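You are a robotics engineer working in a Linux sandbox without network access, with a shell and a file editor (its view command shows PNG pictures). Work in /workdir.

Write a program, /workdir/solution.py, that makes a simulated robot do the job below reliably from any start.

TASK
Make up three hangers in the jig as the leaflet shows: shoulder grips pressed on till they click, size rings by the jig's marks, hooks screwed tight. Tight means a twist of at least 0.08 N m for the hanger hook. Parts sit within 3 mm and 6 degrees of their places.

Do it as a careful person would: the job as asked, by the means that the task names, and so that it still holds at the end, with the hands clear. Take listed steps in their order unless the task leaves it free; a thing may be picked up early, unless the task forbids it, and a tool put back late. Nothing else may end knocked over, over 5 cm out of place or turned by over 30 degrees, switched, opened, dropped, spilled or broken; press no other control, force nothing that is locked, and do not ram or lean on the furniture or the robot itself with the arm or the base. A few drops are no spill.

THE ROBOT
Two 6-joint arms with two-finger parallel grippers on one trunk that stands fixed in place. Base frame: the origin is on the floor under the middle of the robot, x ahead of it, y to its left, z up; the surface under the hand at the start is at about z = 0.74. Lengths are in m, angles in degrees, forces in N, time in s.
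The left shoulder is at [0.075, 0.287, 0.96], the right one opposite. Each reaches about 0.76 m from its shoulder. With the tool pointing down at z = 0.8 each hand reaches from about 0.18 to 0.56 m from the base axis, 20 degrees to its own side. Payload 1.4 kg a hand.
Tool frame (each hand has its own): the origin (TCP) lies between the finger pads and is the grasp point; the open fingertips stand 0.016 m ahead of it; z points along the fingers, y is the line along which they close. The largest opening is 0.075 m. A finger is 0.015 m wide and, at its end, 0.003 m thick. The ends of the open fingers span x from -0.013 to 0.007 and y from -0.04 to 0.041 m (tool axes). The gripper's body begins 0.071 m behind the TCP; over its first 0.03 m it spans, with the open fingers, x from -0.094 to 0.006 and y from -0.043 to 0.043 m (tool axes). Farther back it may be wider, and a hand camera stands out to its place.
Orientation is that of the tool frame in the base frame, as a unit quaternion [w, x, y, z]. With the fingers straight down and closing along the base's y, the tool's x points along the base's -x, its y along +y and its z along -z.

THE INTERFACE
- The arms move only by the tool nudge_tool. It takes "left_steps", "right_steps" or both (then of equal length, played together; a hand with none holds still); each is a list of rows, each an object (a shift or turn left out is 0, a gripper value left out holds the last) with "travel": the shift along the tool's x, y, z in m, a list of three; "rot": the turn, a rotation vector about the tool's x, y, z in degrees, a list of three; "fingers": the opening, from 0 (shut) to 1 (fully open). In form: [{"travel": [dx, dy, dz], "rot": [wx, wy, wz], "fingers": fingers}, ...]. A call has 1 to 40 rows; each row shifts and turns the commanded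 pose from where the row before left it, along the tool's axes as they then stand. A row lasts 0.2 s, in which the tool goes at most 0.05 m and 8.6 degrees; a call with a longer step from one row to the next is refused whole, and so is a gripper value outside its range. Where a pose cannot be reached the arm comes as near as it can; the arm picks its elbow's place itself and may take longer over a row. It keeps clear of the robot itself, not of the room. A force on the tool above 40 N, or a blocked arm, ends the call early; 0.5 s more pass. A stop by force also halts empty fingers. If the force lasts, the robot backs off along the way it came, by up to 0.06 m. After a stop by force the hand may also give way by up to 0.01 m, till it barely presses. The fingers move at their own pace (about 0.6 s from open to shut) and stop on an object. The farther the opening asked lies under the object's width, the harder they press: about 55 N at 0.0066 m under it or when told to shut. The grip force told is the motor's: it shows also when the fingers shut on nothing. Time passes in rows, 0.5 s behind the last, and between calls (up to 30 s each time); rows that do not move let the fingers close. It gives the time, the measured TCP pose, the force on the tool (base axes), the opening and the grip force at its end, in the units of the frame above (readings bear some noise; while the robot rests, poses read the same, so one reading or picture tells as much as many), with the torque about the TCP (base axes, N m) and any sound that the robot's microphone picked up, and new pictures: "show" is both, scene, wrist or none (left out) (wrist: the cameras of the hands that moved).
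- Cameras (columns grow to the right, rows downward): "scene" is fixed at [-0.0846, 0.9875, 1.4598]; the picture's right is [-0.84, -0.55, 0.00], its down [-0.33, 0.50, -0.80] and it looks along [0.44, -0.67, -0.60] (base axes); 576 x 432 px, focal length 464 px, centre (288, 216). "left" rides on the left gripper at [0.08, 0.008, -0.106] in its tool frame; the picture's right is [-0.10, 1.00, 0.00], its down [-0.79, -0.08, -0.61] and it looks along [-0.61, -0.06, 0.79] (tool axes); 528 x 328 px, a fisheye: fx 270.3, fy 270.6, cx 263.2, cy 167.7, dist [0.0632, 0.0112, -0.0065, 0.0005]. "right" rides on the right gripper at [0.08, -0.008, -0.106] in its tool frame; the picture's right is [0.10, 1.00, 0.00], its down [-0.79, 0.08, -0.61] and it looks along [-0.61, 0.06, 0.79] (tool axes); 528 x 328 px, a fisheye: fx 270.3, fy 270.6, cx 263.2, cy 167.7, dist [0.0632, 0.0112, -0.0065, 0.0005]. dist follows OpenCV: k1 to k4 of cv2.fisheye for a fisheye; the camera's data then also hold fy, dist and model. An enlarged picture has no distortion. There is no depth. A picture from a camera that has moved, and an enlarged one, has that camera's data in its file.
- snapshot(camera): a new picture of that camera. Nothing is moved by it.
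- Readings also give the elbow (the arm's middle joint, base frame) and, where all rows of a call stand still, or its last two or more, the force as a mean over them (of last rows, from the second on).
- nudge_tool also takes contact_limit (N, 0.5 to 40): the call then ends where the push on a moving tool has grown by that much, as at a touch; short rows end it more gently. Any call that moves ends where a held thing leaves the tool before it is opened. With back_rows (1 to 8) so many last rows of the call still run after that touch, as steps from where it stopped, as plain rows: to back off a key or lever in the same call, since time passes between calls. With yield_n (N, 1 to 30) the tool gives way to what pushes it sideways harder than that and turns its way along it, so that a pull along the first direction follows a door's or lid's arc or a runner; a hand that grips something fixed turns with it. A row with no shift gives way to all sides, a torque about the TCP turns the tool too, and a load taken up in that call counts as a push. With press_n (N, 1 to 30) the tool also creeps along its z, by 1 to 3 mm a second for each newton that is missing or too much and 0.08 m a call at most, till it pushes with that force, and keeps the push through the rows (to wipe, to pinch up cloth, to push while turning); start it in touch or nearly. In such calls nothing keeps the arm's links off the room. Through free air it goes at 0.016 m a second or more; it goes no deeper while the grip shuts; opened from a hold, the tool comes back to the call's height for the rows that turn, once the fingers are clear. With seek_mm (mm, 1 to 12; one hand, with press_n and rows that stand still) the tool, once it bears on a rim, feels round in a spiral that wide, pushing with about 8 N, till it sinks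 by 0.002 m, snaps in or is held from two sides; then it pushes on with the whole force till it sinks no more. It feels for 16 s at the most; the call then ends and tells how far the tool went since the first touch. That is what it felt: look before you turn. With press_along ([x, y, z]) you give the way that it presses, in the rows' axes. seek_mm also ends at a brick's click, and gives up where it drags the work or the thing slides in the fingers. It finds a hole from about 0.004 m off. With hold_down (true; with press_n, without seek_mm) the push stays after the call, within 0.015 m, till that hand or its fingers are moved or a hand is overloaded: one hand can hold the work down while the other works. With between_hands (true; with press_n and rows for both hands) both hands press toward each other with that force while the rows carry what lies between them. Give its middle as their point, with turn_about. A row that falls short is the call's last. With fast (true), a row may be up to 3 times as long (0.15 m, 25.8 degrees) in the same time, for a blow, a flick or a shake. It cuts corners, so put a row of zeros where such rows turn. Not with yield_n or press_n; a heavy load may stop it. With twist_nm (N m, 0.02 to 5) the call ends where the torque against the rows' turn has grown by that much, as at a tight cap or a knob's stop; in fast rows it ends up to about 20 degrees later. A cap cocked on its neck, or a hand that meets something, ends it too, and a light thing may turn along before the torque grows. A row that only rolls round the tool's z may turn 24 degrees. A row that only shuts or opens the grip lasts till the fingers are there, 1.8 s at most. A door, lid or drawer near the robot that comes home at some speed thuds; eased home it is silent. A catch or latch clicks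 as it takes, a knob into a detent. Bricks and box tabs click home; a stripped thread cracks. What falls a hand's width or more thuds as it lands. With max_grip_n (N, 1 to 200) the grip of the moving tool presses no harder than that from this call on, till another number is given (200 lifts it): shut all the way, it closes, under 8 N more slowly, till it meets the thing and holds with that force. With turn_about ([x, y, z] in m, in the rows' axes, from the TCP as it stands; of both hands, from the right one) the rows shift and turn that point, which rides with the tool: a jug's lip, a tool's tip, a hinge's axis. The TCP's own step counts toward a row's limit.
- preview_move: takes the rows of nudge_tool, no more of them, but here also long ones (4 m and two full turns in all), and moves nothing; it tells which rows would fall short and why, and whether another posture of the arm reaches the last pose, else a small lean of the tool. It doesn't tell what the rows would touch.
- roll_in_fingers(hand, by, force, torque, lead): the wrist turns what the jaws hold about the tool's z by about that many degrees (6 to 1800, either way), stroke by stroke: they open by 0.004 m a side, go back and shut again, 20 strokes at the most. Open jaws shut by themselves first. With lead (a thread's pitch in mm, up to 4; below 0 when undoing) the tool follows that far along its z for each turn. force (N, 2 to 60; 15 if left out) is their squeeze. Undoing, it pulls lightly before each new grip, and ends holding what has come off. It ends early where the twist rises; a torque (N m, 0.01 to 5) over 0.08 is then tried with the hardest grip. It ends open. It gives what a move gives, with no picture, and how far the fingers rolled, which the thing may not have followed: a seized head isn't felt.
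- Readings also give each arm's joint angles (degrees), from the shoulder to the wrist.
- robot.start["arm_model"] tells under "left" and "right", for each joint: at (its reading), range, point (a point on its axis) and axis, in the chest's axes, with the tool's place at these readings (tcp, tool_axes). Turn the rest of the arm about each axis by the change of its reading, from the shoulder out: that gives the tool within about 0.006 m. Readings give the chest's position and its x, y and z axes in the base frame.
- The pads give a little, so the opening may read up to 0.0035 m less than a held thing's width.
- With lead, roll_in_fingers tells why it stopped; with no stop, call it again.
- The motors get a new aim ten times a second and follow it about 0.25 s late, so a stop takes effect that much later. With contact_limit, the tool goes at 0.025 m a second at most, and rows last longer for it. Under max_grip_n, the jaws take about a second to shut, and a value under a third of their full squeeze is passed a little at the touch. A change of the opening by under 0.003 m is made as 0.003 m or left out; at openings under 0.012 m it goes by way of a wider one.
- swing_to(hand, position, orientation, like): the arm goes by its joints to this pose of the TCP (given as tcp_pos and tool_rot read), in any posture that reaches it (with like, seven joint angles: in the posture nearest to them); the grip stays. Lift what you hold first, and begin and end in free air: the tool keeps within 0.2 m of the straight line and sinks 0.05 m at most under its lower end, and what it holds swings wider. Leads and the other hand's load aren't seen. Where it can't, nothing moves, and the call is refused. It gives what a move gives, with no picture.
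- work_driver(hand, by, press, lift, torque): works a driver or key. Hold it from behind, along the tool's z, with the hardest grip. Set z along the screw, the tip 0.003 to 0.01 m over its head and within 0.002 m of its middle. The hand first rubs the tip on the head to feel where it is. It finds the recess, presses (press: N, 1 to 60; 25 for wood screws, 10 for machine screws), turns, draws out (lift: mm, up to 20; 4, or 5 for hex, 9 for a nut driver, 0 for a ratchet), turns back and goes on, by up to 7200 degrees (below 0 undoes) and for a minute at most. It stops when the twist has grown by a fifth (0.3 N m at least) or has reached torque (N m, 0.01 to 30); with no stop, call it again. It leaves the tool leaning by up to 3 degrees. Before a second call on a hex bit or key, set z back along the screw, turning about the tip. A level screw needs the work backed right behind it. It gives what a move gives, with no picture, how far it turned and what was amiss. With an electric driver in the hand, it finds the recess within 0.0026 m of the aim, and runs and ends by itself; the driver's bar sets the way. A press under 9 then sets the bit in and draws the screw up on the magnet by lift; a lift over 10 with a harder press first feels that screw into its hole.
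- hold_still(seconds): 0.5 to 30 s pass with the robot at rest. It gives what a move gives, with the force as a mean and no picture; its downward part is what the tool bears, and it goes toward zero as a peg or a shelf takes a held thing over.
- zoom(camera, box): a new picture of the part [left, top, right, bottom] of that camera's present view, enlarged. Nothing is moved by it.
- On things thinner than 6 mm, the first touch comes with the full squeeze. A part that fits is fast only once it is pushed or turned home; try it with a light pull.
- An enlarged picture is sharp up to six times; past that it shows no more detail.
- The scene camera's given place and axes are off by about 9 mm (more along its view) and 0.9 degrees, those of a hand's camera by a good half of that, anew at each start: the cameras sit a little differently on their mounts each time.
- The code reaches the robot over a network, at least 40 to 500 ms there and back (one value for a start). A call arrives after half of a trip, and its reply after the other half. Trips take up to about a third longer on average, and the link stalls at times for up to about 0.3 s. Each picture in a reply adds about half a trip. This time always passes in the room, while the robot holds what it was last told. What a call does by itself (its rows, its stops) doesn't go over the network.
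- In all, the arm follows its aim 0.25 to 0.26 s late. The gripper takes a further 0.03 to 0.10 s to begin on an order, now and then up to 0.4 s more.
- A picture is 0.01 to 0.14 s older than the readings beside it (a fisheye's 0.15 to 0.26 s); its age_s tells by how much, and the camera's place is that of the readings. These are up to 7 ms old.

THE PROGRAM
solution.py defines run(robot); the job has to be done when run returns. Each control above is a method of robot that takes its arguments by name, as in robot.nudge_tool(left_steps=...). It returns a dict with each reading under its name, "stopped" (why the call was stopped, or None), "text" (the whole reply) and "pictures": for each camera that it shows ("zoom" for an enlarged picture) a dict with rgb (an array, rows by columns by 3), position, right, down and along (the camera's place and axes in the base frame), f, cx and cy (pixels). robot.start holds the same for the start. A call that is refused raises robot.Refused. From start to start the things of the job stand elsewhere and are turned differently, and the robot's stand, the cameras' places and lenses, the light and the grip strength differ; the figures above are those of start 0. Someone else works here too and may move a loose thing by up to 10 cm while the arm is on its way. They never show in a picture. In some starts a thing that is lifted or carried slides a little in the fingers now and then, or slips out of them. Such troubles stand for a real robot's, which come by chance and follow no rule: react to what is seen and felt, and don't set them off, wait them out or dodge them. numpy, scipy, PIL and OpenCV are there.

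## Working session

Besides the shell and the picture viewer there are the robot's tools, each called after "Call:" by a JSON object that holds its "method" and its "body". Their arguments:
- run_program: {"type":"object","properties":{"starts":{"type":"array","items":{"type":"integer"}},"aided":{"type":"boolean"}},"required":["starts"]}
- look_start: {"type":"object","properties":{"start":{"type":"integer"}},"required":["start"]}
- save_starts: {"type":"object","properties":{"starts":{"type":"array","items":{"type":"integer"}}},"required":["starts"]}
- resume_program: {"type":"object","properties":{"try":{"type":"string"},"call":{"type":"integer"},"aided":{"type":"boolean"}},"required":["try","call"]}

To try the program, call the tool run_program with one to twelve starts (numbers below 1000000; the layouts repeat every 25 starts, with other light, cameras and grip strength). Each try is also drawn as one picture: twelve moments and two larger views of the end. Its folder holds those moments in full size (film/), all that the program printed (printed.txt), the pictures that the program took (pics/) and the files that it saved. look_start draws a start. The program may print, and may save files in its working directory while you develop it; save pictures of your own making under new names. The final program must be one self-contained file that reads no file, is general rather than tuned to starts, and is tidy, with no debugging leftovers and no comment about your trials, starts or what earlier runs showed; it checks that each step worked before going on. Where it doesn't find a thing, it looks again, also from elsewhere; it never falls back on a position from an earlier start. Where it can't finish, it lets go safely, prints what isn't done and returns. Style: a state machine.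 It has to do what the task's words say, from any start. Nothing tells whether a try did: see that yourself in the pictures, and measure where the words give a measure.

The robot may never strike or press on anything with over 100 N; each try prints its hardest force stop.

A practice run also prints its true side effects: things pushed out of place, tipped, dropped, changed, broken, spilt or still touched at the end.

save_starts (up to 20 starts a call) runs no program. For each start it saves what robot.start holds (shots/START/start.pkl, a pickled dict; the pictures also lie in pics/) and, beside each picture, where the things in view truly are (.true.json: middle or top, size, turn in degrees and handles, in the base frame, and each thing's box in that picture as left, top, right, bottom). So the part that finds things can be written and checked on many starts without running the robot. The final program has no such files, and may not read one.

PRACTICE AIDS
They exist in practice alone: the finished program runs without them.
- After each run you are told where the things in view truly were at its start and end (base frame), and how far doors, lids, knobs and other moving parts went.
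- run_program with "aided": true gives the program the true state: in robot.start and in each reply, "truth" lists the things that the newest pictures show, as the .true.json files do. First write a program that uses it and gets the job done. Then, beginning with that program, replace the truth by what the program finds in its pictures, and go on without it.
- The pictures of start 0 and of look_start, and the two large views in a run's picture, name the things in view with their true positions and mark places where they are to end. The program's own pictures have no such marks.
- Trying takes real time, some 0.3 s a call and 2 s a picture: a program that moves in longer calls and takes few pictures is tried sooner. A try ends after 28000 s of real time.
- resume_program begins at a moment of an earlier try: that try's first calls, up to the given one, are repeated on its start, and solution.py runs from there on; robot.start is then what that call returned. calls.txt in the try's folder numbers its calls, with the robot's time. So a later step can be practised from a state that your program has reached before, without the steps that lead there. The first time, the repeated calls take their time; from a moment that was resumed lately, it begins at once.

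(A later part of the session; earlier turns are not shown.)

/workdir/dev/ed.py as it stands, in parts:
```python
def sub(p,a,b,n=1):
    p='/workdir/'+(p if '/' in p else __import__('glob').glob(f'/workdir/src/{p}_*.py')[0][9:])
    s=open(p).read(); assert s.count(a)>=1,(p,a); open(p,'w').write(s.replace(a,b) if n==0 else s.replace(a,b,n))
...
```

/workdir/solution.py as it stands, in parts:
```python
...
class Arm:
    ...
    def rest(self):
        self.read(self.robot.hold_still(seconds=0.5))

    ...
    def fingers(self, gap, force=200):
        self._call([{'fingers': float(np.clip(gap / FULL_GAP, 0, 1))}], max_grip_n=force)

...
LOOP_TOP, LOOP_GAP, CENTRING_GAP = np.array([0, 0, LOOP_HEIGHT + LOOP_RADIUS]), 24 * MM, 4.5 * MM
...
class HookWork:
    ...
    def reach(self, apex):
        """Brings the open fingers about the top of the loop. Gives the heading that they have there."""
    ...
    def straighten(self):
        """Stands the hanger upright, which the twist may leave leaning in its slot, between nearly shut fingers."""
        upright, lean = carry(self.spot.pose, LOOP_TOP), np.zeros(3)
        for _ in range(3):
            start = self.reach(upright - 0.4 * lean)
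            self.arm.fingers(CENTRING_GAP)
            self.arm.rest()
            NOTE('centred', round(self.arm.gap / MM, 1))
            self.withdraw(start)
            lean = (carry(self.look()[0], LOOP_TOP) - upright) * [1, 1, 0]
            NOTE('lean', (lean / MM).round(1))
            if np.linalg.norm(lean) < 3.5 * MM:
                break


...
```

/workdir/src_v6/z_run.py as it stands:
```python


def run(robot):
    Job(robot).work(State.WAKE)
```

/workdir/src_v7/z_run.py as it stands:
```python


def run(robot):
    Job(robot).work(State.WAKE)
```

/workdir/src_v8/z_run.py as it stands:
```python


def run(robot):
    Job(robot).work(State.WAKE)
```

```bash
cd /workdir && sed -n 855,912p runs/049_start105/log.txt | cut -c1-220; grep -h "lean \[" runs/049_start126/log.txt runs/049_start134/log.txt; cat dev/ed.py; cat build.py
```

```text
  turned 46 F15 gap 4.1 lag 0.6 -2.0 1.7 -0.0 0.9 -1.6
  turned 23 F20 gap 4.3 lag 0.5 -1.8 1.6 -0.5 0.7 -1.8
  turned 0 F20 gap 4.3 lag 0.0 -1.6 1.5 -1.5 0.1 -2.0
  o588 c1451 l jig 0.89/693/0.78/4 | 1.3 1.0 0.5 0.1 -0.1 -0.0
  o589 c1452 l bar 0.98/126/0.98/21 | -1.7 0.6 -0.9 0.1 -0.8 -0.3
  o590 c1452 l hook 0.90/248/0.96/2 | 0.7 0.2 -1.3 -0.2 0.7 1.3
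  depth 0.7 0.2 0.4 -0.9 0.3 -115.3
  turned 158 F19 gap 3.9 lag 0.4 1.2 -0.6 -0.2 1.7 -1.7
  turned 136 F19 gap 3.6 lag 0.4 1.2 -0.3 -0.9 1.2 -1.6
  turned 113 F15 gap 3.6 lag 0.5 0.9 0.2 -0.5 1.2 -1.7
  turned 91 F15 gap 3.6 lag 0.5 -1.2 0.6 -0.4 1.1 -1.2
  turned 68 F15 gap 4.1 lag 0.5 -1.9 1.8 -0.1 1.0 -1.7
  turned 45 F15 gap 4.3 lag 0.6 -2.1 1.9 -0.1 1.0 -2.2
  turned 23 F20 gap 4.8 lag 0.4 -1.8 1.6 -0.4 0.8 -3.1
  turned 0 F20 gap 9.9 lag 0.1 -1.7 1.4 -0.4 0.4 -4.1
  o591 c1476 l jig 0.91/692/0.78/2 | 0.3 1.3 -0.1 0.1 -0.0 -0.0
  o592 c1477 l bar 0.99/134/0.98/0 | 0.1 0.2 -0.1 0.0 -0.3 0.1
  o593 c1477 l hook 0.88/274/0.97/3 | -0.1 0.2 0.3 -0.1 0.2 31.6
  depth -0.1 0.2 0.7 0.2 0.1 95.0
  TEXT 1485 stopped in row 1 (left hand): the held thing left the tool; the commanded pose is now the measured one | q 1 35 75 36 82 97
  STOPPED stopped in row 1 (left hand): the held thing left the tool; the commanded pose is now the measured one call 1485 F -2.1 -0.7 1.3
!! FASTEN: the left arm was stopped: stopped in row 1 (left hand): the held thing left the tool; the commanded pose is now the measured one
RECOVER call 1485 cpu 226 [the hook of the far hanger] 
CHOOSE call 1491 cpu 226 [the hook of the far hanger] 
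FASTEN call 1491 cpu 226 [the hook of the far hanger] 
  o594 c1495 l jig 0.90/691/0.81/4 | 0.1 -1.3 0.7 -0.1 0.0 0.1
  o595 c1496 l bar 0.99/139/0.98/2 | 0.3 0.8 -0.2 0.1 -0.4 -0.2
  o596 c1496 l hook 0.89/270/0.94/0 | -0.2 0.1 0.3 -0.0 -0.0 2.2
  depth -0.2 0.1 1.0 -0.1 -0.0 97.3
  turned 190 F20 gap 7.8 lag 0.1 1.4 -1.2 0.2 0.7 -4.2
  turned 166 F20 gap 12.0 lag 0.2 1.1 -0.7 1.0 1.4 -4.6
  o597 c1510 l jig 0.89/690/0.68/3 | 0.4 -0.2 1.1 -0.1 -0.0 0.1
  o598 c1511 l bar 0.98/151/0.98/4 | -0.5 0.7 0.0 -0.1 1.7 -0.2
  o599 c1511 l hook 0.89/246/0.97/5 | -0.3 0.2 0.1 1.4 0.2 45.1
  depth -0.3 0.2 1.0 0.1 0.1 94.7
  TEXT 1516 stopped in row 1 (left hand): the held thing left the tool; the commanded pose is now the measured one | q 1 35 75 36 82 96
  STOPPED stopped in row 1 (left hand): the held thing left the tool; the commanded pose is now the measured one call 1516 F -2.1 0.7 0.3
!! FASTEN: the left arm was stopped: stopped in row 1 (left hand): the held thing left the tool; the commanded pose is now the measured one
RECOVER call 1516 cpu 228 [the hook of the far hanger] 
CHOOSE call 1522 cpu 228 [the hook of the far hanger] 
FASTEN call 1522 cpu 228 [the hook of the far hanger] 
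  o600 c1526 l jig 0.92/692/0.78/5 | -0.8 -1.3 0.2 -0.1 0.1 0.1
  o601 c1527 l bar 0.99/136/0.98/4 | 0.7 1.0 0.0 0.1 -0.1 -0.3
  o602 c1527 l hook 0.89/273/0.94/1 | -0.6 -0.0 0.2 0.1 -0.3 1.2
  depth -0.6 -0.0 1.2 -0.1 -0.3 95.7
  turned 188 F20 gap 8.8 lag 0.1 1.3 -1.1 0.0 0.5 -4.0
  o603 c1541 l jig 0.90/690/0.79/2 | 0.3 -0.4 0.8 -0.0 -0.0 0.0
  o604 c1542 l bar 0.99/147/0.98/2 | 0.3 0.6 -0.2 0.1 -0.3 -0.3
  o605 c1542 l hook 0.89/260/0.97/2 | -0.6 0.1 0.1 -0.4 -0.1 22.5
  depth -0.6 0.1 1.3 -0.3 0.1 94.3
  centred 5.0
  o606 c1555 l jig 0.89/691/0.80/6 | 0.4 -1.1 1.0 -0.1 0.0 0.1
  o607 c1556 l bar 0.99/150/0.98/6 | 0.5 1.1 -0.3 0.1 -0.4 -0.5
  o608 c1556 l hook 0.89/256/0.97/1 | -0.5 0.1 -0.1 -0.1 -0.2 0.4
  depth -0.5 0.1 1.2 -0.2 -0.1 94.4
  lean [-0.7  0.8 -0. ]
CHOOSE call 1556 cpu 232 [the hook of the middle hanger] 
PICK call 1556 cpu 232 [the hook of the middle hanger] hook at 0.702 -0.185 right w48 final tilt 61>61
  lean [-4.3 -1.   0. ]
  lean [-4.8 -0.3  0. ]
  lean [-4.6 -0.2  0. ]
  lean [0.3 0.5 0. ]
  lean [-0.6  0.3 -0. ]
  lean [-4.2  0.2  0. ]
  lean [-4.2  0.4 -0. ]
  lean [-2.  0. -0.]
  lean [-1.2  0.6 -0. ]
  lean [-0.6  0.3 -0. ]
def sub(p,a,b,n=1):
    p='/workdir/'+(p if '/' in p else __import__('glob').glob(f'/workdir/src/{p}_*.py')[0][9:])
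    s=open(p).read(); assert s.count(a)>=1,(p,a); open(p,'w').write(s.replace(a,b) if n==0 else s.replace(a,b,n))
def cut(p,a,b,new):
    p='/workdir/'+(p if '/' in p else __import__('glob').glob(f'/workdir/src/{p}_*.py')[0][9:])
    s=open(p).read(); i=s.index(a); j=s.index(b,i+1) if b else len(s); open(p,'w').write(s[:i]+new+s[j:])
import glob,sys,re
src=''.join(open(f).read() for f in sorted(glob.glob('/workdir/src/[a-y]_*.py')))
if len(sys.argv)>1:
    opts=[a for a in sys.argv[1:] if '=' in a]
    src+='\n\nimport pickle,time\nnp.set_printoptions(precision=2,suppress=True,linewidth=200)\n'+''.join(open(a).read() for a in sys.argv[1:] if '=' not in a)+'\n'+'\n'.join(opts)+'\n'
else:
    src=re.sub(r'^ *NOTE\(.*\n','',src,flags=re.M)+open('/workdir/src/z_run.py').read()
compile(src,'solution.py','exec'); open('/workdir/solution.py','w').write(src)
```

```bash
cd /workdir/dev && python3 - <<'E'
from ed import *
sub('i',"""            start = self.reach(upright - 0.4 * lean)
            self.arm.fingers(CENTRING_GAP)
            self.arm.rest()
""","""            start = self.reach(upright - 0.3 * lean)
            with contextlib.suppress(SlidOff):
                self.arm.fingers(CENTRING_GAP)
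                self.arm.rest()
""")
E
cd /workdir && python3 build.py && python3 dev/lint.py; wc solution.py; cat src/a_geometry.py src/b_vision.py
```

```text
undefined set()
unused ['run']
long []
  2419  15229 120949 solution.py
import collections
import contextlib
import enum
import functools
import itertools

import cv2
import numpy as np
from scipy.sparse.csgraph import dijkstra
from scipy.spatial import ConvexHull
from scipy.spatial.transform import Rotation

MM = 0.001
DEG = np.pi / 180
MM_DEG = np.array([MM, MM, MM, DEG, DEG, DEG])


# ---------------------------------------------------------------- poses

def unit(v):
    v = np.asarray(v, float)
    return v / (np.linalg.norm(v, axis=-1, keepdims=True) + 1e-12)


def rx(deg):
    c, s = np.cos(deg * DEG), np.sin(deg * DEG)
    return np.array([[1, 0, 0, 0], [0, c, -s, 0], [0, s, c, 0], [0, 0, 0, 1.0]])


def ry(deg):
    c, s = np.cos(deg * DEG), np.sin(deg * DEG)
    return np.array([[c, 0, s, 0], [0, 1, 0, 0], [-s, 0, c, 0], [0, 0, 0, 1.0]])


def rz(deg):
    c, s = np.cos(deg * DEG), np.sin(deg * DEG)
    return np.array([[c, -s, 0, 0], [s, c, 0, 0], [0, 0, 1, 0], [0, 0, 0, 1.0]])


def shift(x=0.0, y=0.0, z=0.0):
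    pose = np.eye(4)
    pose[:3, 3] = x, y, z
    return pose


def inverse(pose):
    out = np.eye(4)
    out[:3, :3] = pose[:3, :3].T
    out[:3, 3] = -pose[:3, :3].T @ pose[:3, 3]
    return out


def carry(pose, points):
    return np.asarray(points, float) @ pose[:3, :3].T + pose[:3, 3]


def carry_each(poses, points):
    return points @ poses[:, :3, :3].transpose(0, 2, 1) + poses[:, None, :3, 3]


def from_step(step):
    """Pose of a step: a shift (m) and a rotation vector (rad)."""
    pose = shift(*step[:3])
    pose[:3, :3] = cv2.Rodrigues(np.array(step[3:], float))[0]
    return pose


def step_between(a, b):
    """The step that leads from pose a to pose b, in the axes of a."""
    pose = inverse(a) @ b
    return np.r_[pose[:3, 3], Rotation.from_matrix(pose[:3, :3]).as_rotvec()]


def step_map(pose):
    """Turns a small step in a pose's axes into the same motion in its parent's axes."""
    turn, place = pose[:3, :3], pose[:3, 3]
    return np.block([[turn, np.cross(place, turn.T).T], [np.zeros((3, 3)), turn]])


def raised(pose, height):
    return shift(z=height) @ pose


def spread(sizes, about=np.eye(4)):
    """The covariance of a step with these doubts (mm, degrees) along the axes of a pose."""
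    return step_map(about) @ np.diag((np.array(sizes) * MM_DEG) ** 2) @ step_map(about).T


def aimed(azimuth, tilt):
    """Tool axes: fingers down, then leaning out toward the azimuth with the camera trailing."""
    return rz(azimuth) @ ry(180 - tilt)


def heading(axis):
    return np.arctan2(axis[1], axis[0]) / DEG


def wrap(deg, period=360):
    return (deg + period / 2) % period - period / 2


def angle_between(a, b):
    return np.arccos(np.clip(unit(a) @ unit(b), -1, 1)) / DEG


def cheapest(costs, most):
    """Indices of the lowest finite costs, in rising order."""
    order = np.argsort(costs)[:most]
    return order[np.isfinite(costs[order])]


# ---------------------------------------------------------------- arm kinematics

SIDE = {'left': 1, 'right': -1}
JOINT_LOW = np.array([-148, -88, 2, -88, 2, -118.0])
JOINT_HIGH = np.array([173, 118, 175, 88, 178, 118.0])
SHOULDER_OUT, UPPER_ARM, FOREARM, FOREARM_OFF = 0.02, 0.264, 0.245, 0.06
WRIST, HAND, HAND_OFF = 0.07404, 0.16625, 0.044
LINK_MASSES = ((1, 1.3, (0, 0, 0.13)), (2, 1.0, (-0.04, 0, 0.12)), (3, 0.45, (0, 0, 0.05)),
               (4, 0.4, (0, 0, 0.02)), (5, 0.7, (-0.04, 0, -0.09)))


def arm_base(hand):
    return np.array([0.06, 0.3 * SIDE[hand], 0.96])


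def link_poses(q, hand):
    """Poses of the six links; the last one is the tool frame."""
    s = SIDE[hand]
    steps = (shift(*arm_base(hand)) @ rz(-s * q[0]),
             shift(SHOULDER_OUT) @ ry(q[1]),
             shift(z=UPPER_ARM) @ ry(q[2]),
             shift(-FOREARM_OFF, 0, FOREARM) @ ry(q[3]),
             shift(z=WRIST) @ rx(-s * (q[4] - 90)),
             shift(z=HAND) @ rz(-s * q[5]) @ shift(HAND_OFF))
    return list(itertools.accumulate(steps, np.matmul))


def forward(q, hand):
    return link_poses(q, hand)[-1]


def joints_for(poses, hand):
    """Joint angles (degrees) that give a tool pose, or each of an array of them; NaN where out of reach."""
    s = SIDE[hand]
    across, ahead = poses[..., :3, 0], poses[..., :3, 2]
    wrist = poses[..., :3, 3] - HAND_OFF * across - HAND * ahead - arm_base(hand)
    pan = np.arctan2(wrist[..., 1], wrist[..., 0])
    outward = np.stack([np.cos(pan), np.sin(pan), 0 * pan], -1)
    sideways = np.stack([-np.sin(pan), np.cos(pan), 0 * pan], -1)
    pitch = np.arctan2((ahead * outward).sum(-1), ahead[..., 2]) % (2 * np.pi)
    lean = np.arcsin(np.clip(-(ahead * sideways).sum(-1), -1, 1))
    unrolled = unit(np.cross(sideways, ahead))
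    roll = np.arctan2((across * np.cross(ahead, unrolled)).sum(-1), (across * unrolled).sum(-1))
    out = np.hypot(wrist[..., 0], wrist[..., 1]) - SHOULDER_OUT - WRIST * np.sin(pitch)
    up = wrist[..., 2] - WRIST * np.cos(pitch)
    fore = np.hypot(FOREARM, FOREARM_OFF)
    c = (out * out + up * up - UPPER_ARM ** 2 - fore ** 2) / (2 * UPPER_ARM * fore)
    bend = np.where(abs(c) <= 1, np.arccos(np.clip(c, -1, 1)), np.nan)
    shoulder = np.arctan2(out, up) - np.arctan2(fore * np.sin(bend), UPPER_ARM + fore * c)
    elbow = bend + np.arctan2(FOREARM_OFF, FOREARM)
    q = np.stack([-s * pan, shoulder, elbow, pitch - shoulder - elbow, np.pi / 2 - s * lean, -s * roll], -1)
    return q / DEG + 0 * bend[..., None]


def strain(q):
    """How awkward a posture is: 0 is easy, infinite is out of reach or at a joint's end."""
    room = np.minimum(q - JOINT_LOW, JOINT_HIGH - q)
    room[..., 4] = 0.6 * room[..., 4]
    cost = (np.clip(1 - room / 40, 0, 1) ** 2).sum(-1) + (np.maximum(54 - q[..., 2], 0) / 13) ** 2
    return np.where((room.min(-1) > 5) & (q[..., 2] > 32), cost, np.inf)


def jacobian(q, hand, point=None):
    """Velocity (m) of a point that rides with the tool, and turn (rad), per degree of each joint."""
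    links, s = link_poses(q, hand), SIDE[hand]
    point = links[5][:3, 3] if point is None else point
    links[5] = links[5] @ shift(-HAND_OFF)
    axes = np.array([sign * link[:3, k] for link, k, sign in zip(links, (2, 1, 1, 1, 0, 2), (-s, 1, 1, 1, -s, -s))])
    arms = point - np.array([link[:3, 3] for link in links])
    return np.vstack([np.cross(axes, arms).T, axes.T]) * DEG


def gravity_torques(q, hand):
    links, torques = link_poses(q, hand), np.zeros(6)
    axes = {1: links[1][:3, 1], 2: links[2][:3, 1], 3: links[3][:3, 1], 4: -SIDE[hand] * links[4][:3, 0]}
    for k, mass, middle in LINK_MASSES:
        centre = carry(links[k], middle)
        for j in range(1, min(k, 4) + 1):
            lever = centre - links[j][:3, 3]
            torques[j] -= 9.81 * mass * (axes[j][0] * lever[1] - axes[j][1] * lever[0])
    return torques
# ---------------------------------------------------------------- pictures

# Tests on the logarithms of red, green and blue, each taken against that of the bare table.
COLOURS = {'pale': lambda r, g, b: (b - r > 0.11) & (abs(r - g) < 0.35) & (g > -0.9),
           'brown': lambda r, g, b: (r - g > 0.08) & (r - g < 0.65) & (g < -0.35) & (b - g > -0.45),
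           'brass': lambda r, g, b: (b - g < -0.13) & (r - g > -0.3) & (r - g < 0.45),
           'yellow': lambda r, g, b: (b - g < -0.35) & (abs(r - g) < 0.3) & (g > -0.9),
           'green': lambda r, g, b: r - g < -0.45,
           'red': lambda r, g, b: r - g > 0.65}


class View:
    """One picture with its lens; `pose` is where the camera is taken to be, `tone` how the table looks to it."""

    def __init__(self, picture, tone=np.zeros(3)):
        self.rgb, self.tone = picture['rgb'], tone
        self.smooth = cv2.GaussianBlur(self.rgb.astype(np.float32), (0, 0), 0.8)
        u, _, v = np.linalg.svd(np.array([picture[k] for k in ('right', 'down', 'along')], float).T)
        self.pose = shift(*picture['position'])
        self.pose[:3, :3] = u @ v
        self.focal = np.array([picture['f'], picture.get('fy', picture['f'])])
        self.centre = np.array([picture['cx'], picture['cy']]) - 0.5
        self.dist = np.array(picture['dist']) if picture.get('model') == 'fisheye' else None

    def _stretch(self, theta):
        t2, k = theta * theta, self.dist
        return 1 + t2 * (k[0] + t2 * (k[1] + t2 * (k[2] + t2 * k[3])))

    def pixels(self, points):
        """Pixels of points given in the camera's frame."""
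        if self.dist is None:
            return points[..., :2] / np.maximum(points[..., 2:], 1e-4) * self.focal + self.centre
        radius = np.hypot(points[..., 0], points[..., 1]) + 1e-12
        theta = np.minimum(np.arctan2(radius, points[..., 2]), 1.6)
        return points[..., :2] * (theta * self._stretch(theta) / radius)[..., None] * self.focal + self.centre

    def project(self, points):
        return self.pixels(carry(inverse(self.pose), points))

    def rays(self, pixels):
        flat = (np.asarray(pixels, float) - self.centre) / self.focal
        if self.dist is None:
            local = np.concatenate([flat, np.ones_like(flat[..., :1])], -1)
        else:
            radius = np.linalg.norm(flat, axis=-1, keepdims=True) + 1e-12
            theta = radius
            for _ in range(6):
                theta = radius / self._stretch(theta)
            local = np.concatenate([flat * np.sin(theta) / radius, np.cos(theta)], -1)
        return unit(local) @ self.pose[:3, :3].T

    def on_level(self, pixels, z):
        rays = self.rays(pixels)
        return self.pose[:3, 3] + rays * (z - self.pose[2, 3]) / np.minimum(rays[..., 2:], -1e-3)

    def inside(self, pixels, margin=2):
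        size = np.array(self.rgb.shape[1::-1])
        return ((pixels >= margin) & (pixels <= size - 1 - margin)).all(-1)

    def sample(self, pixels, image=None):
        """Interpolated values at pixels of shape (n, m, 2)."""
        pixels = pixels.astype(np.float32)
        return cv2.remap(self.smooth if image is None else image, pixels[..., 0], pixels[..., 1],
                         cv2.INTER_LINEAR, borderMode=cv2.BORDER_REPLICATE)

    def shows(self, colour, pixels):
        """Which pixels, of shape (n, m, 2), have this colour."""
        return COLOURS[colour](*np.moveaxis(np.log(self.sample(pixels) + 6) - self.tone, 2, 0))


# ---------------------------------------------------------------- shapes

class Solid:
    """A convex body, as far as it hides things."""

    def __init__(self, corners):
        hull = ConvexHull(corners)
        self.corners, self.planes = hull.points[hull.vertices], np.unique(hull.equations.round(6), axis=0)
        self.middle = (self.corners.min(0) + self.corners.max(0)) / 2
        self.radius = np.linalg.norm(self.corners - self.middle, axis=1).max()

    def hides(self, eye, points, margin):
        """Which points lie behind the body, grown by the margin, as seen from the eye."""
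        back = eye - points
        along = np.clip(((self.middle - points) * back).sum(1) / (back * back).sum(1), 0, 1)
        near = np.linalg.norm(points + along[:, None] * back - self.middle, axis=1) < self.radius + abs(margin)
        out = np.zeros(len(points), bool)
        if near.any():
            height = points[near] @ self.planes[:, :3].T + self.planes[:, 3] - margin
            rate = back[near] @ self.planes[:, :3].T
            rate[rate == 0] = 1e-12
            enter = np.where(rate < 0, -height / rate, 0).max(1)
            leave = np.where(rate > 0, -height / rate, 1).min(1)
            out[near] = np.maximum(enter, 0) < np.minimum(leave, 1)
        return out

    def distance(self, points):
        """A lower bound of each point's distance from the body; negative inside."""
        return (points @ self.planes[:, :3].T + self.planes[:, 3]).max(-1)


def extrude(outline, axis, low, high):
    """Corners (m) of an outline (mm) drawn out along an axis."""
    outline = np.array(outline, float)
    return np.vstack([np.insert(outline, axis, end, 1) for end in (low, high)]) * MM


def rectangle(a0, a1, b0, b1):
    return [(a0, b0), (a1, b0), (a1, b1), (a0, b1)]


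def block(x0, x1, y0, y1, z0, z1):
    return extrude(rectangle(x0, x1, y0, y1), 2, z0, z1)


def rounded(corners, radius):
    """Corners of a body grown all round by a radius (mm)."""
    return (corners[:, None] + np.vstack([np.eye(3), -np.eye(3)]) * radius * MM).reshape(-1, 3)


def prism_edges(corners, radius=0.0):
    n = len(corners) // 2
    pairs = [(i + k, (i + 1) % n + k) for k in (0, n) for i in range(n)] + [(i, i + n) for i in range(n)]
    return [(corners[a], corners[b], radius * MM) for a, b in pairs]


def disc(radius, sides=24):
    turns = np.arange(sides) * 2 * np.pi / sides
    return radius * np.c_[np.cos(turns), np.sin(turns)]


def path_edges(points, radius=0.0):
    """Edges along a path (mm). With a radius they are round rods, which show their two flanks."""
    points = np.array(points, float) * MM
    return [(a, b, radius * MM) for a, b in zip(points[:-1], points[1:])]


def rim(radius, z):
    points = np.insert(disc(radius, 36), 2, z, 1)
    return path_edges(np.vstack([points, points[:1]]))


class Shape:
    """A thing's solids and the edges that it shows in a picture."""

    def __init__(self, solids, edges=(), spacing=2 * MM):
        self.solids = [Solid(corners) for corners in solids]
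        self.corners = np.vstack([solid.corners for solid in self.solids])
        self.core = np.vstack([0.7 * solid.corners + 0.3 * solid.middle for solid in self.solids])
        rows = [np.zeros((0, 7))]
        for a, b, radius in edges:
            count = max(1, int(round(np.linalg.norm(b - a) / spacing)))
            points = a + (b - a) * ((np.arange(count) + 0.5) / count)[:, None]
            rows += [np.c_[points, np.tile([*unit(b - a), flank], (count, 1))] for flank in {radius, -radius}]
        rows = np.vstack(rows)
        self.points, self.tangents, self.flanks = rows[:, :3], rows[:, 3:6], rows[:, 6:]
        both = np.vstack([self.corners, self.points])
        self.low, self.high = both.min(0), both.max(0)
        self.middle, self.radius = (self.low + self.high) / 2, np.linalg.norm(self.high - self.low) / 2

    def distance(self, points, most):
        """A lower bound of the least distance of these points from the solids, capped at `most`."""
        near = points[((points > self.low - most) & (points < self.high + most)).all(1)]
        return min([most] + [solid.distance(near).min() for solid in self.solids if len(near)])

    def hides(self, eye, points, margin):
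        out = np.zeros(len(points), bool)
        for solid in self.solids:
            out |= solid.hides(eye, points, margin)
        return out

    def edge_points(self, eye):
        return self.points + self.flanks * unit(np.cross(self.tangents, eye - self.points))

    def outline(self, eye):
        """Edge points and their directions that an eye (in the thing's frame) sees."""
        points = self.edge_points(eye)
        seen = ~self.hides(eye, points, -0.15 * MM)
        return points[seen], self.tangents[seen]


def prism_shape(corners):
    return Shape([corners], prism_edges(corners), 10 * MM)


def separation(shape, pose, other, other_pose, most):
    """How far apart two placed shapes are, capped at `most`."""
    between = inverse(other_pose) @ pose
    if np.linalg.norm(carry(between, shape.middle) - other.middle) > shape.radius + other.radius + most:
        return most
    return min(other.distance(carry(between, shape.points), most),
               shape.distance(carry(inverse(between), other.points), most))


def unhidden(view, points, screens, margin=0.7 * MM):
    """Which points are in the picture and not behind a screen, that is a (shape, pose)."""
    seen = view.inside(view.project(points), 4)
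    for shape, pose in screens:
        back = inverse(pose)
        seen[seen] = ~shape.hides(carry(back, view.pose[:3, 3]), carry(back, points[seen]), margin)
    return seen


# ---------------------------------------------------------------- fitting shapes to pictures

MODEL_ERROR, INDEPENDENT_EDGES, FEWEST_EDGES, FULL_SUPPORT = 0.12 * MM, 24, 30, 0.79


class Trace:
    """The edges of a picture that lie near a shape's outline."""

    def __init__(self, view, shape, pose, screens, reach, most=700):
        self.view, self.to_camera = view, inverse(view.pose)
        points, tangents = shape.outline(carry(inverse(pose), view.pose[:3, 3]))
        seen = np.flatnonzero(unhidden(view, carry(pose, points), screens))
        if len(seen) > most:
            seen = seen[np.linspace(0, len(seen) - 1, most).astype(int)]
        points, tangents = points[seen], tangents[seen]
        pixels = view.project(carry(pose, points))
        along = view.project(carry(pose, points + tangents * 1e-5)) - pixels
        length = np.linalg.norm(along, axis=1)
        keep = length > 0.25 * np.median(length) if len(length) else np.zeros(0, bool)
        self.points, self.pixels, along = points[keep], pixels[keep], unit(along[keep])
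        self.normals = np.c_[-along[:, 1], along[:, 0]]
        self.offsets = self.strength = np.zeros((len(self.points), 1))
        if len(self.points):
            self._find_edges(along, reach)

    def _find_edges(self, along, reach):
        steps = np.arange(-reach - 1.5, reach + 1.6, 0.5)
        line = self.pixels[:, None] + steps[:, None] * self.normals[:, None]
        strands = [self.view.sample(line + k * along[:, None]) for k in (-1.5, 0, 1.5)]
        profile = sum(strands) / 3
        across = np.linalg.norm(profile[:, 2:] - profile[:, :-2], axis=2)
        lengthwise = np.linalg.norm(strands[2] - strands[0], axis=2)[:, 2:-2] / 3
        before, here, after = across[:, :-2], across[:, 1:-1], across[:, 2:]
        peak = (here >= before) & (here > after) & (lengthwise < 0.6 * here)
        contrast = here / (0.5 * profile[:, 2:-2].mean(2) + 40)
        strength = np.where(peak, np.clip((contrast - 0.02) / 0.07, 0, 1), 0)
        offsets = steps[2:-2] + 0.25 * (after - before) / np.maximum(2 * here - before - after, 1e-3)
        best = np.argsort(-strength + 1e-3 * abs(steps[2:-2]), axis=1)[:, :6]
        self.offsets, self.strength = np.take_along_axis(offsets, best, 1), np.take_along_axis(strength, best, 1)

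    def pull(self, pose, width):
        """Per point: how far the edge lies off (px), a weight, and the change per step of the pose."""
        placed = self.to_camera @ pose
        local = carry(placed, self.points)
        pixels = self.view.pixels(local)
        gaps = self.offsets - ((pixels - self.pixels) * self.normals).sum(1)[:, None]
        likely = self.strength * np.exp(-0.5 * (gaps / width) ** 2)
        total = likely.sum(1) + 1e-9
        slope = np.stack([((self.view.pixels(local + 1e-6 * axis) - pixels) * self.normals).sum(1) * 1e6
                          for axis in placed[:3, :3].T], 1)
        return (likely * gaps).sum(1) / total, total / (total + 0.25), np.c_[slope, np.cross(self.points, slope)]


class Fit:
    """A shape's pose fitted to pictures, from a guess whose doubt is given per axis of the shape (m, rad)."""

    def __init__(self, shape, views, guess, doubt, screens=(), reaches=(8, 4, 2), start=None, most=700):
        doubt = np.asarray(doubt, float)
        prior = np.diag(doubt ** -2.0) if doubt.ndim == 1 else np.linalg.inv(doubt)
        self.pose = guess if start is None else start
        self.information, self.support, self.count = np.zeros((6, 6)), 0.0, 0
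        for reach in reaches:
            traces = [Trace(view, shape, self.pose, screens, reach, most) for view in views]
            self.count = sum(len(trace.points) for trace in traces)
            if self.count < 8:
                self.support = 0.0
                break
            for width in np.geomspace(reach / 2, max(reach / 5, 0.6), 4):
                gaps, weights, slopes = map(np.concatenate, zip(*(t.pull(self.pose, width) for t in traces)))
                noise = max(width / 2, 0.4) ** 2 + (MODEL_ERROR * np.linalg.norm(slopes[:, :3], axis=1)) ** 2
                weights = weights / (noise * max(1.0, weights.sum() / (INDEPENDENT_EDGES * len(views))))
                self.information = slopes.T @ (slopes * weights[:, None])
                pull = slopes.T @ (weights * gaps) - prior @ step_between(guess, self.pose)
                self.pose = self.pose @ from_step(np.linalg.solve(self.information + prior, pull))
            self.support = np.concatenate([t.pull(self.pose, 0.9)[1] for t in traces]).mean() / 0.8
        self.covariance, moved = np.linalg.inv(self.information + prior), step_between(guess, self.pose)
        self.surprise = moved @ prior @ moved


def best_shifts(view, shape, pose, screens, reach, count=3):
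    """Shifts (px) of a shape's outline within the reach that lay it best on the picture's edges."""
    trace = Trace(view, shape, pose, screens, 1, 400)
    if len(trace.points) < 8:
        return []
    light = 0.5 * view.smooth.mean(2) + 40
    gx, gy = (cv2.Sobel(view.smooth, cv2.CV_32F, a, b, scale=1 / 8) for a, b in ((1, 0), (0, 1)))
    bins = np.round(np.arctan2(trace.normals[:, 1], trace.normals[:, 0]) * 8 / np.pi).astype(int) % 8
    score = np.zeros((2 * reach + 1, 2 * reach + 1), np.float32)
    for k in np.unique(bins):
        c, s = np.float32(np.cos(k * np.pi / 8)), np.float32(np.sin(k * np.pi / 8))
        edge = np.linalg.norm(c * gx + s * gy, axis=2) - 1.5 * np.linalg.norm(c * gy - s * gx, axis=2)
        edge = cv2.dilate(np.clip((edge / light - 0.02) / 0.08, 0, 1), np.ones((3, 3)))
        edge = np.pad(cv2.GaussianBlur(edge, (0, 0), 1.2), reach, constant_values=edge.mean())
        for u, v in np.round(trace.pixels[bins == k]).astype(int):
            score += edge[v:v + 2 * reach + 1, u:u + 2 * reach + 1]
    rows, cols = np.nonzero(score == cv2.dilate(score, np.ones((9, 9))))
    order = np.argsort(-score[rows, cols])[:count]
    return [(trace.pixels.mean(0), np.array([cols[i], rows[i]]) - reach) for i in order]


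def colour_share(views, thing, pose, screens):
    """How much of a thing at this pose, as far as it is in sight, has the thing's colour."""
    points, hits = carry(pose, thing.shape.core), [[False]]
    for view in views:
        pixels = view.project(points[unhidden(view, points, screens)])
        hits += [view.shows(thing.colour, pixels[None])[0]] if len(pixels) else []
    return np.concatenate(hits).mean()


def shifted_starts(view, shape, pose, doubt, screens):
    """Poses, swung about the eye from this one, whose outlines lie best on the picture's edges."""
    eye = shift(*view.pose[:3, 3])
    distance = np.linalg.norm(carry(pose, shape.middle) - eye[:3, 3])
    reach = int(np.clip(3 * np.sqrt(doubt.diagonal()[:3].max()) * view.focal[0] / distance, 8, 150))
    turns = [np.cross(view.rays(middle), view.rays(middle + offset))
             for middle, offset in best_shifts(view, shape, pose, screens, reach)]
    return [eye @ from_step(np.r_[0, 0, 0, turn]) @ inverse(eye) @ pose for turn in turns]


def search_fit(thing, views, guess, doubt, screens, starts=(), rounds=5):
    """The best Fit for a guess that may be many pixels off; the doubt is a covariance.

    Till a fit is beyond doubt, the search begins anew, in turn near the guess and near the best fit so far.
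    """
    fits = [Fit(thing.shape, views, guess, doubt, screens, start=start) for start in (guess, *starts)]
    trial, random = guess, np.random.default_rng(0)
    for attempt in range(rounds):
        for view in views:
            for start in shifted_starts(view, thing.shape, trial, doubt, screens):
                fit = Fit(thing.shape, [view], guess, doubt, screens, (10, 6, 4, 2), start)
                fits.append(Fit(thing.shape, views, guess, doubt, screens, start=fit.pose) if views[1:] else fit)
        most = max(fit.count for fit in fits) + 1
        for fit in fits:
            fit.share = colour_share(views, thing, fit.pose, screens)
            fit.score = fit.support * np.sqrt(fit.count / most) + 0.3 * fit.share - 0.006 * fit.surprise
        fits = [max(fits, key=lambda fit: fit.score)]
        if fits[0].support > FULL_SUPPORT or most <= FEWEST_EDGES:
            break
        trial = (guess, fits[0].pose)[attempt % 2] @ from_step(random.multivariate_normal(np.zeros(6), doubt / 2))
    best = fits[0]
    best.good = best.count >= FEWEST_EDGES and best.support > max(thing.least_support, 0.72 - 0.5 * best.share)
    return best
```

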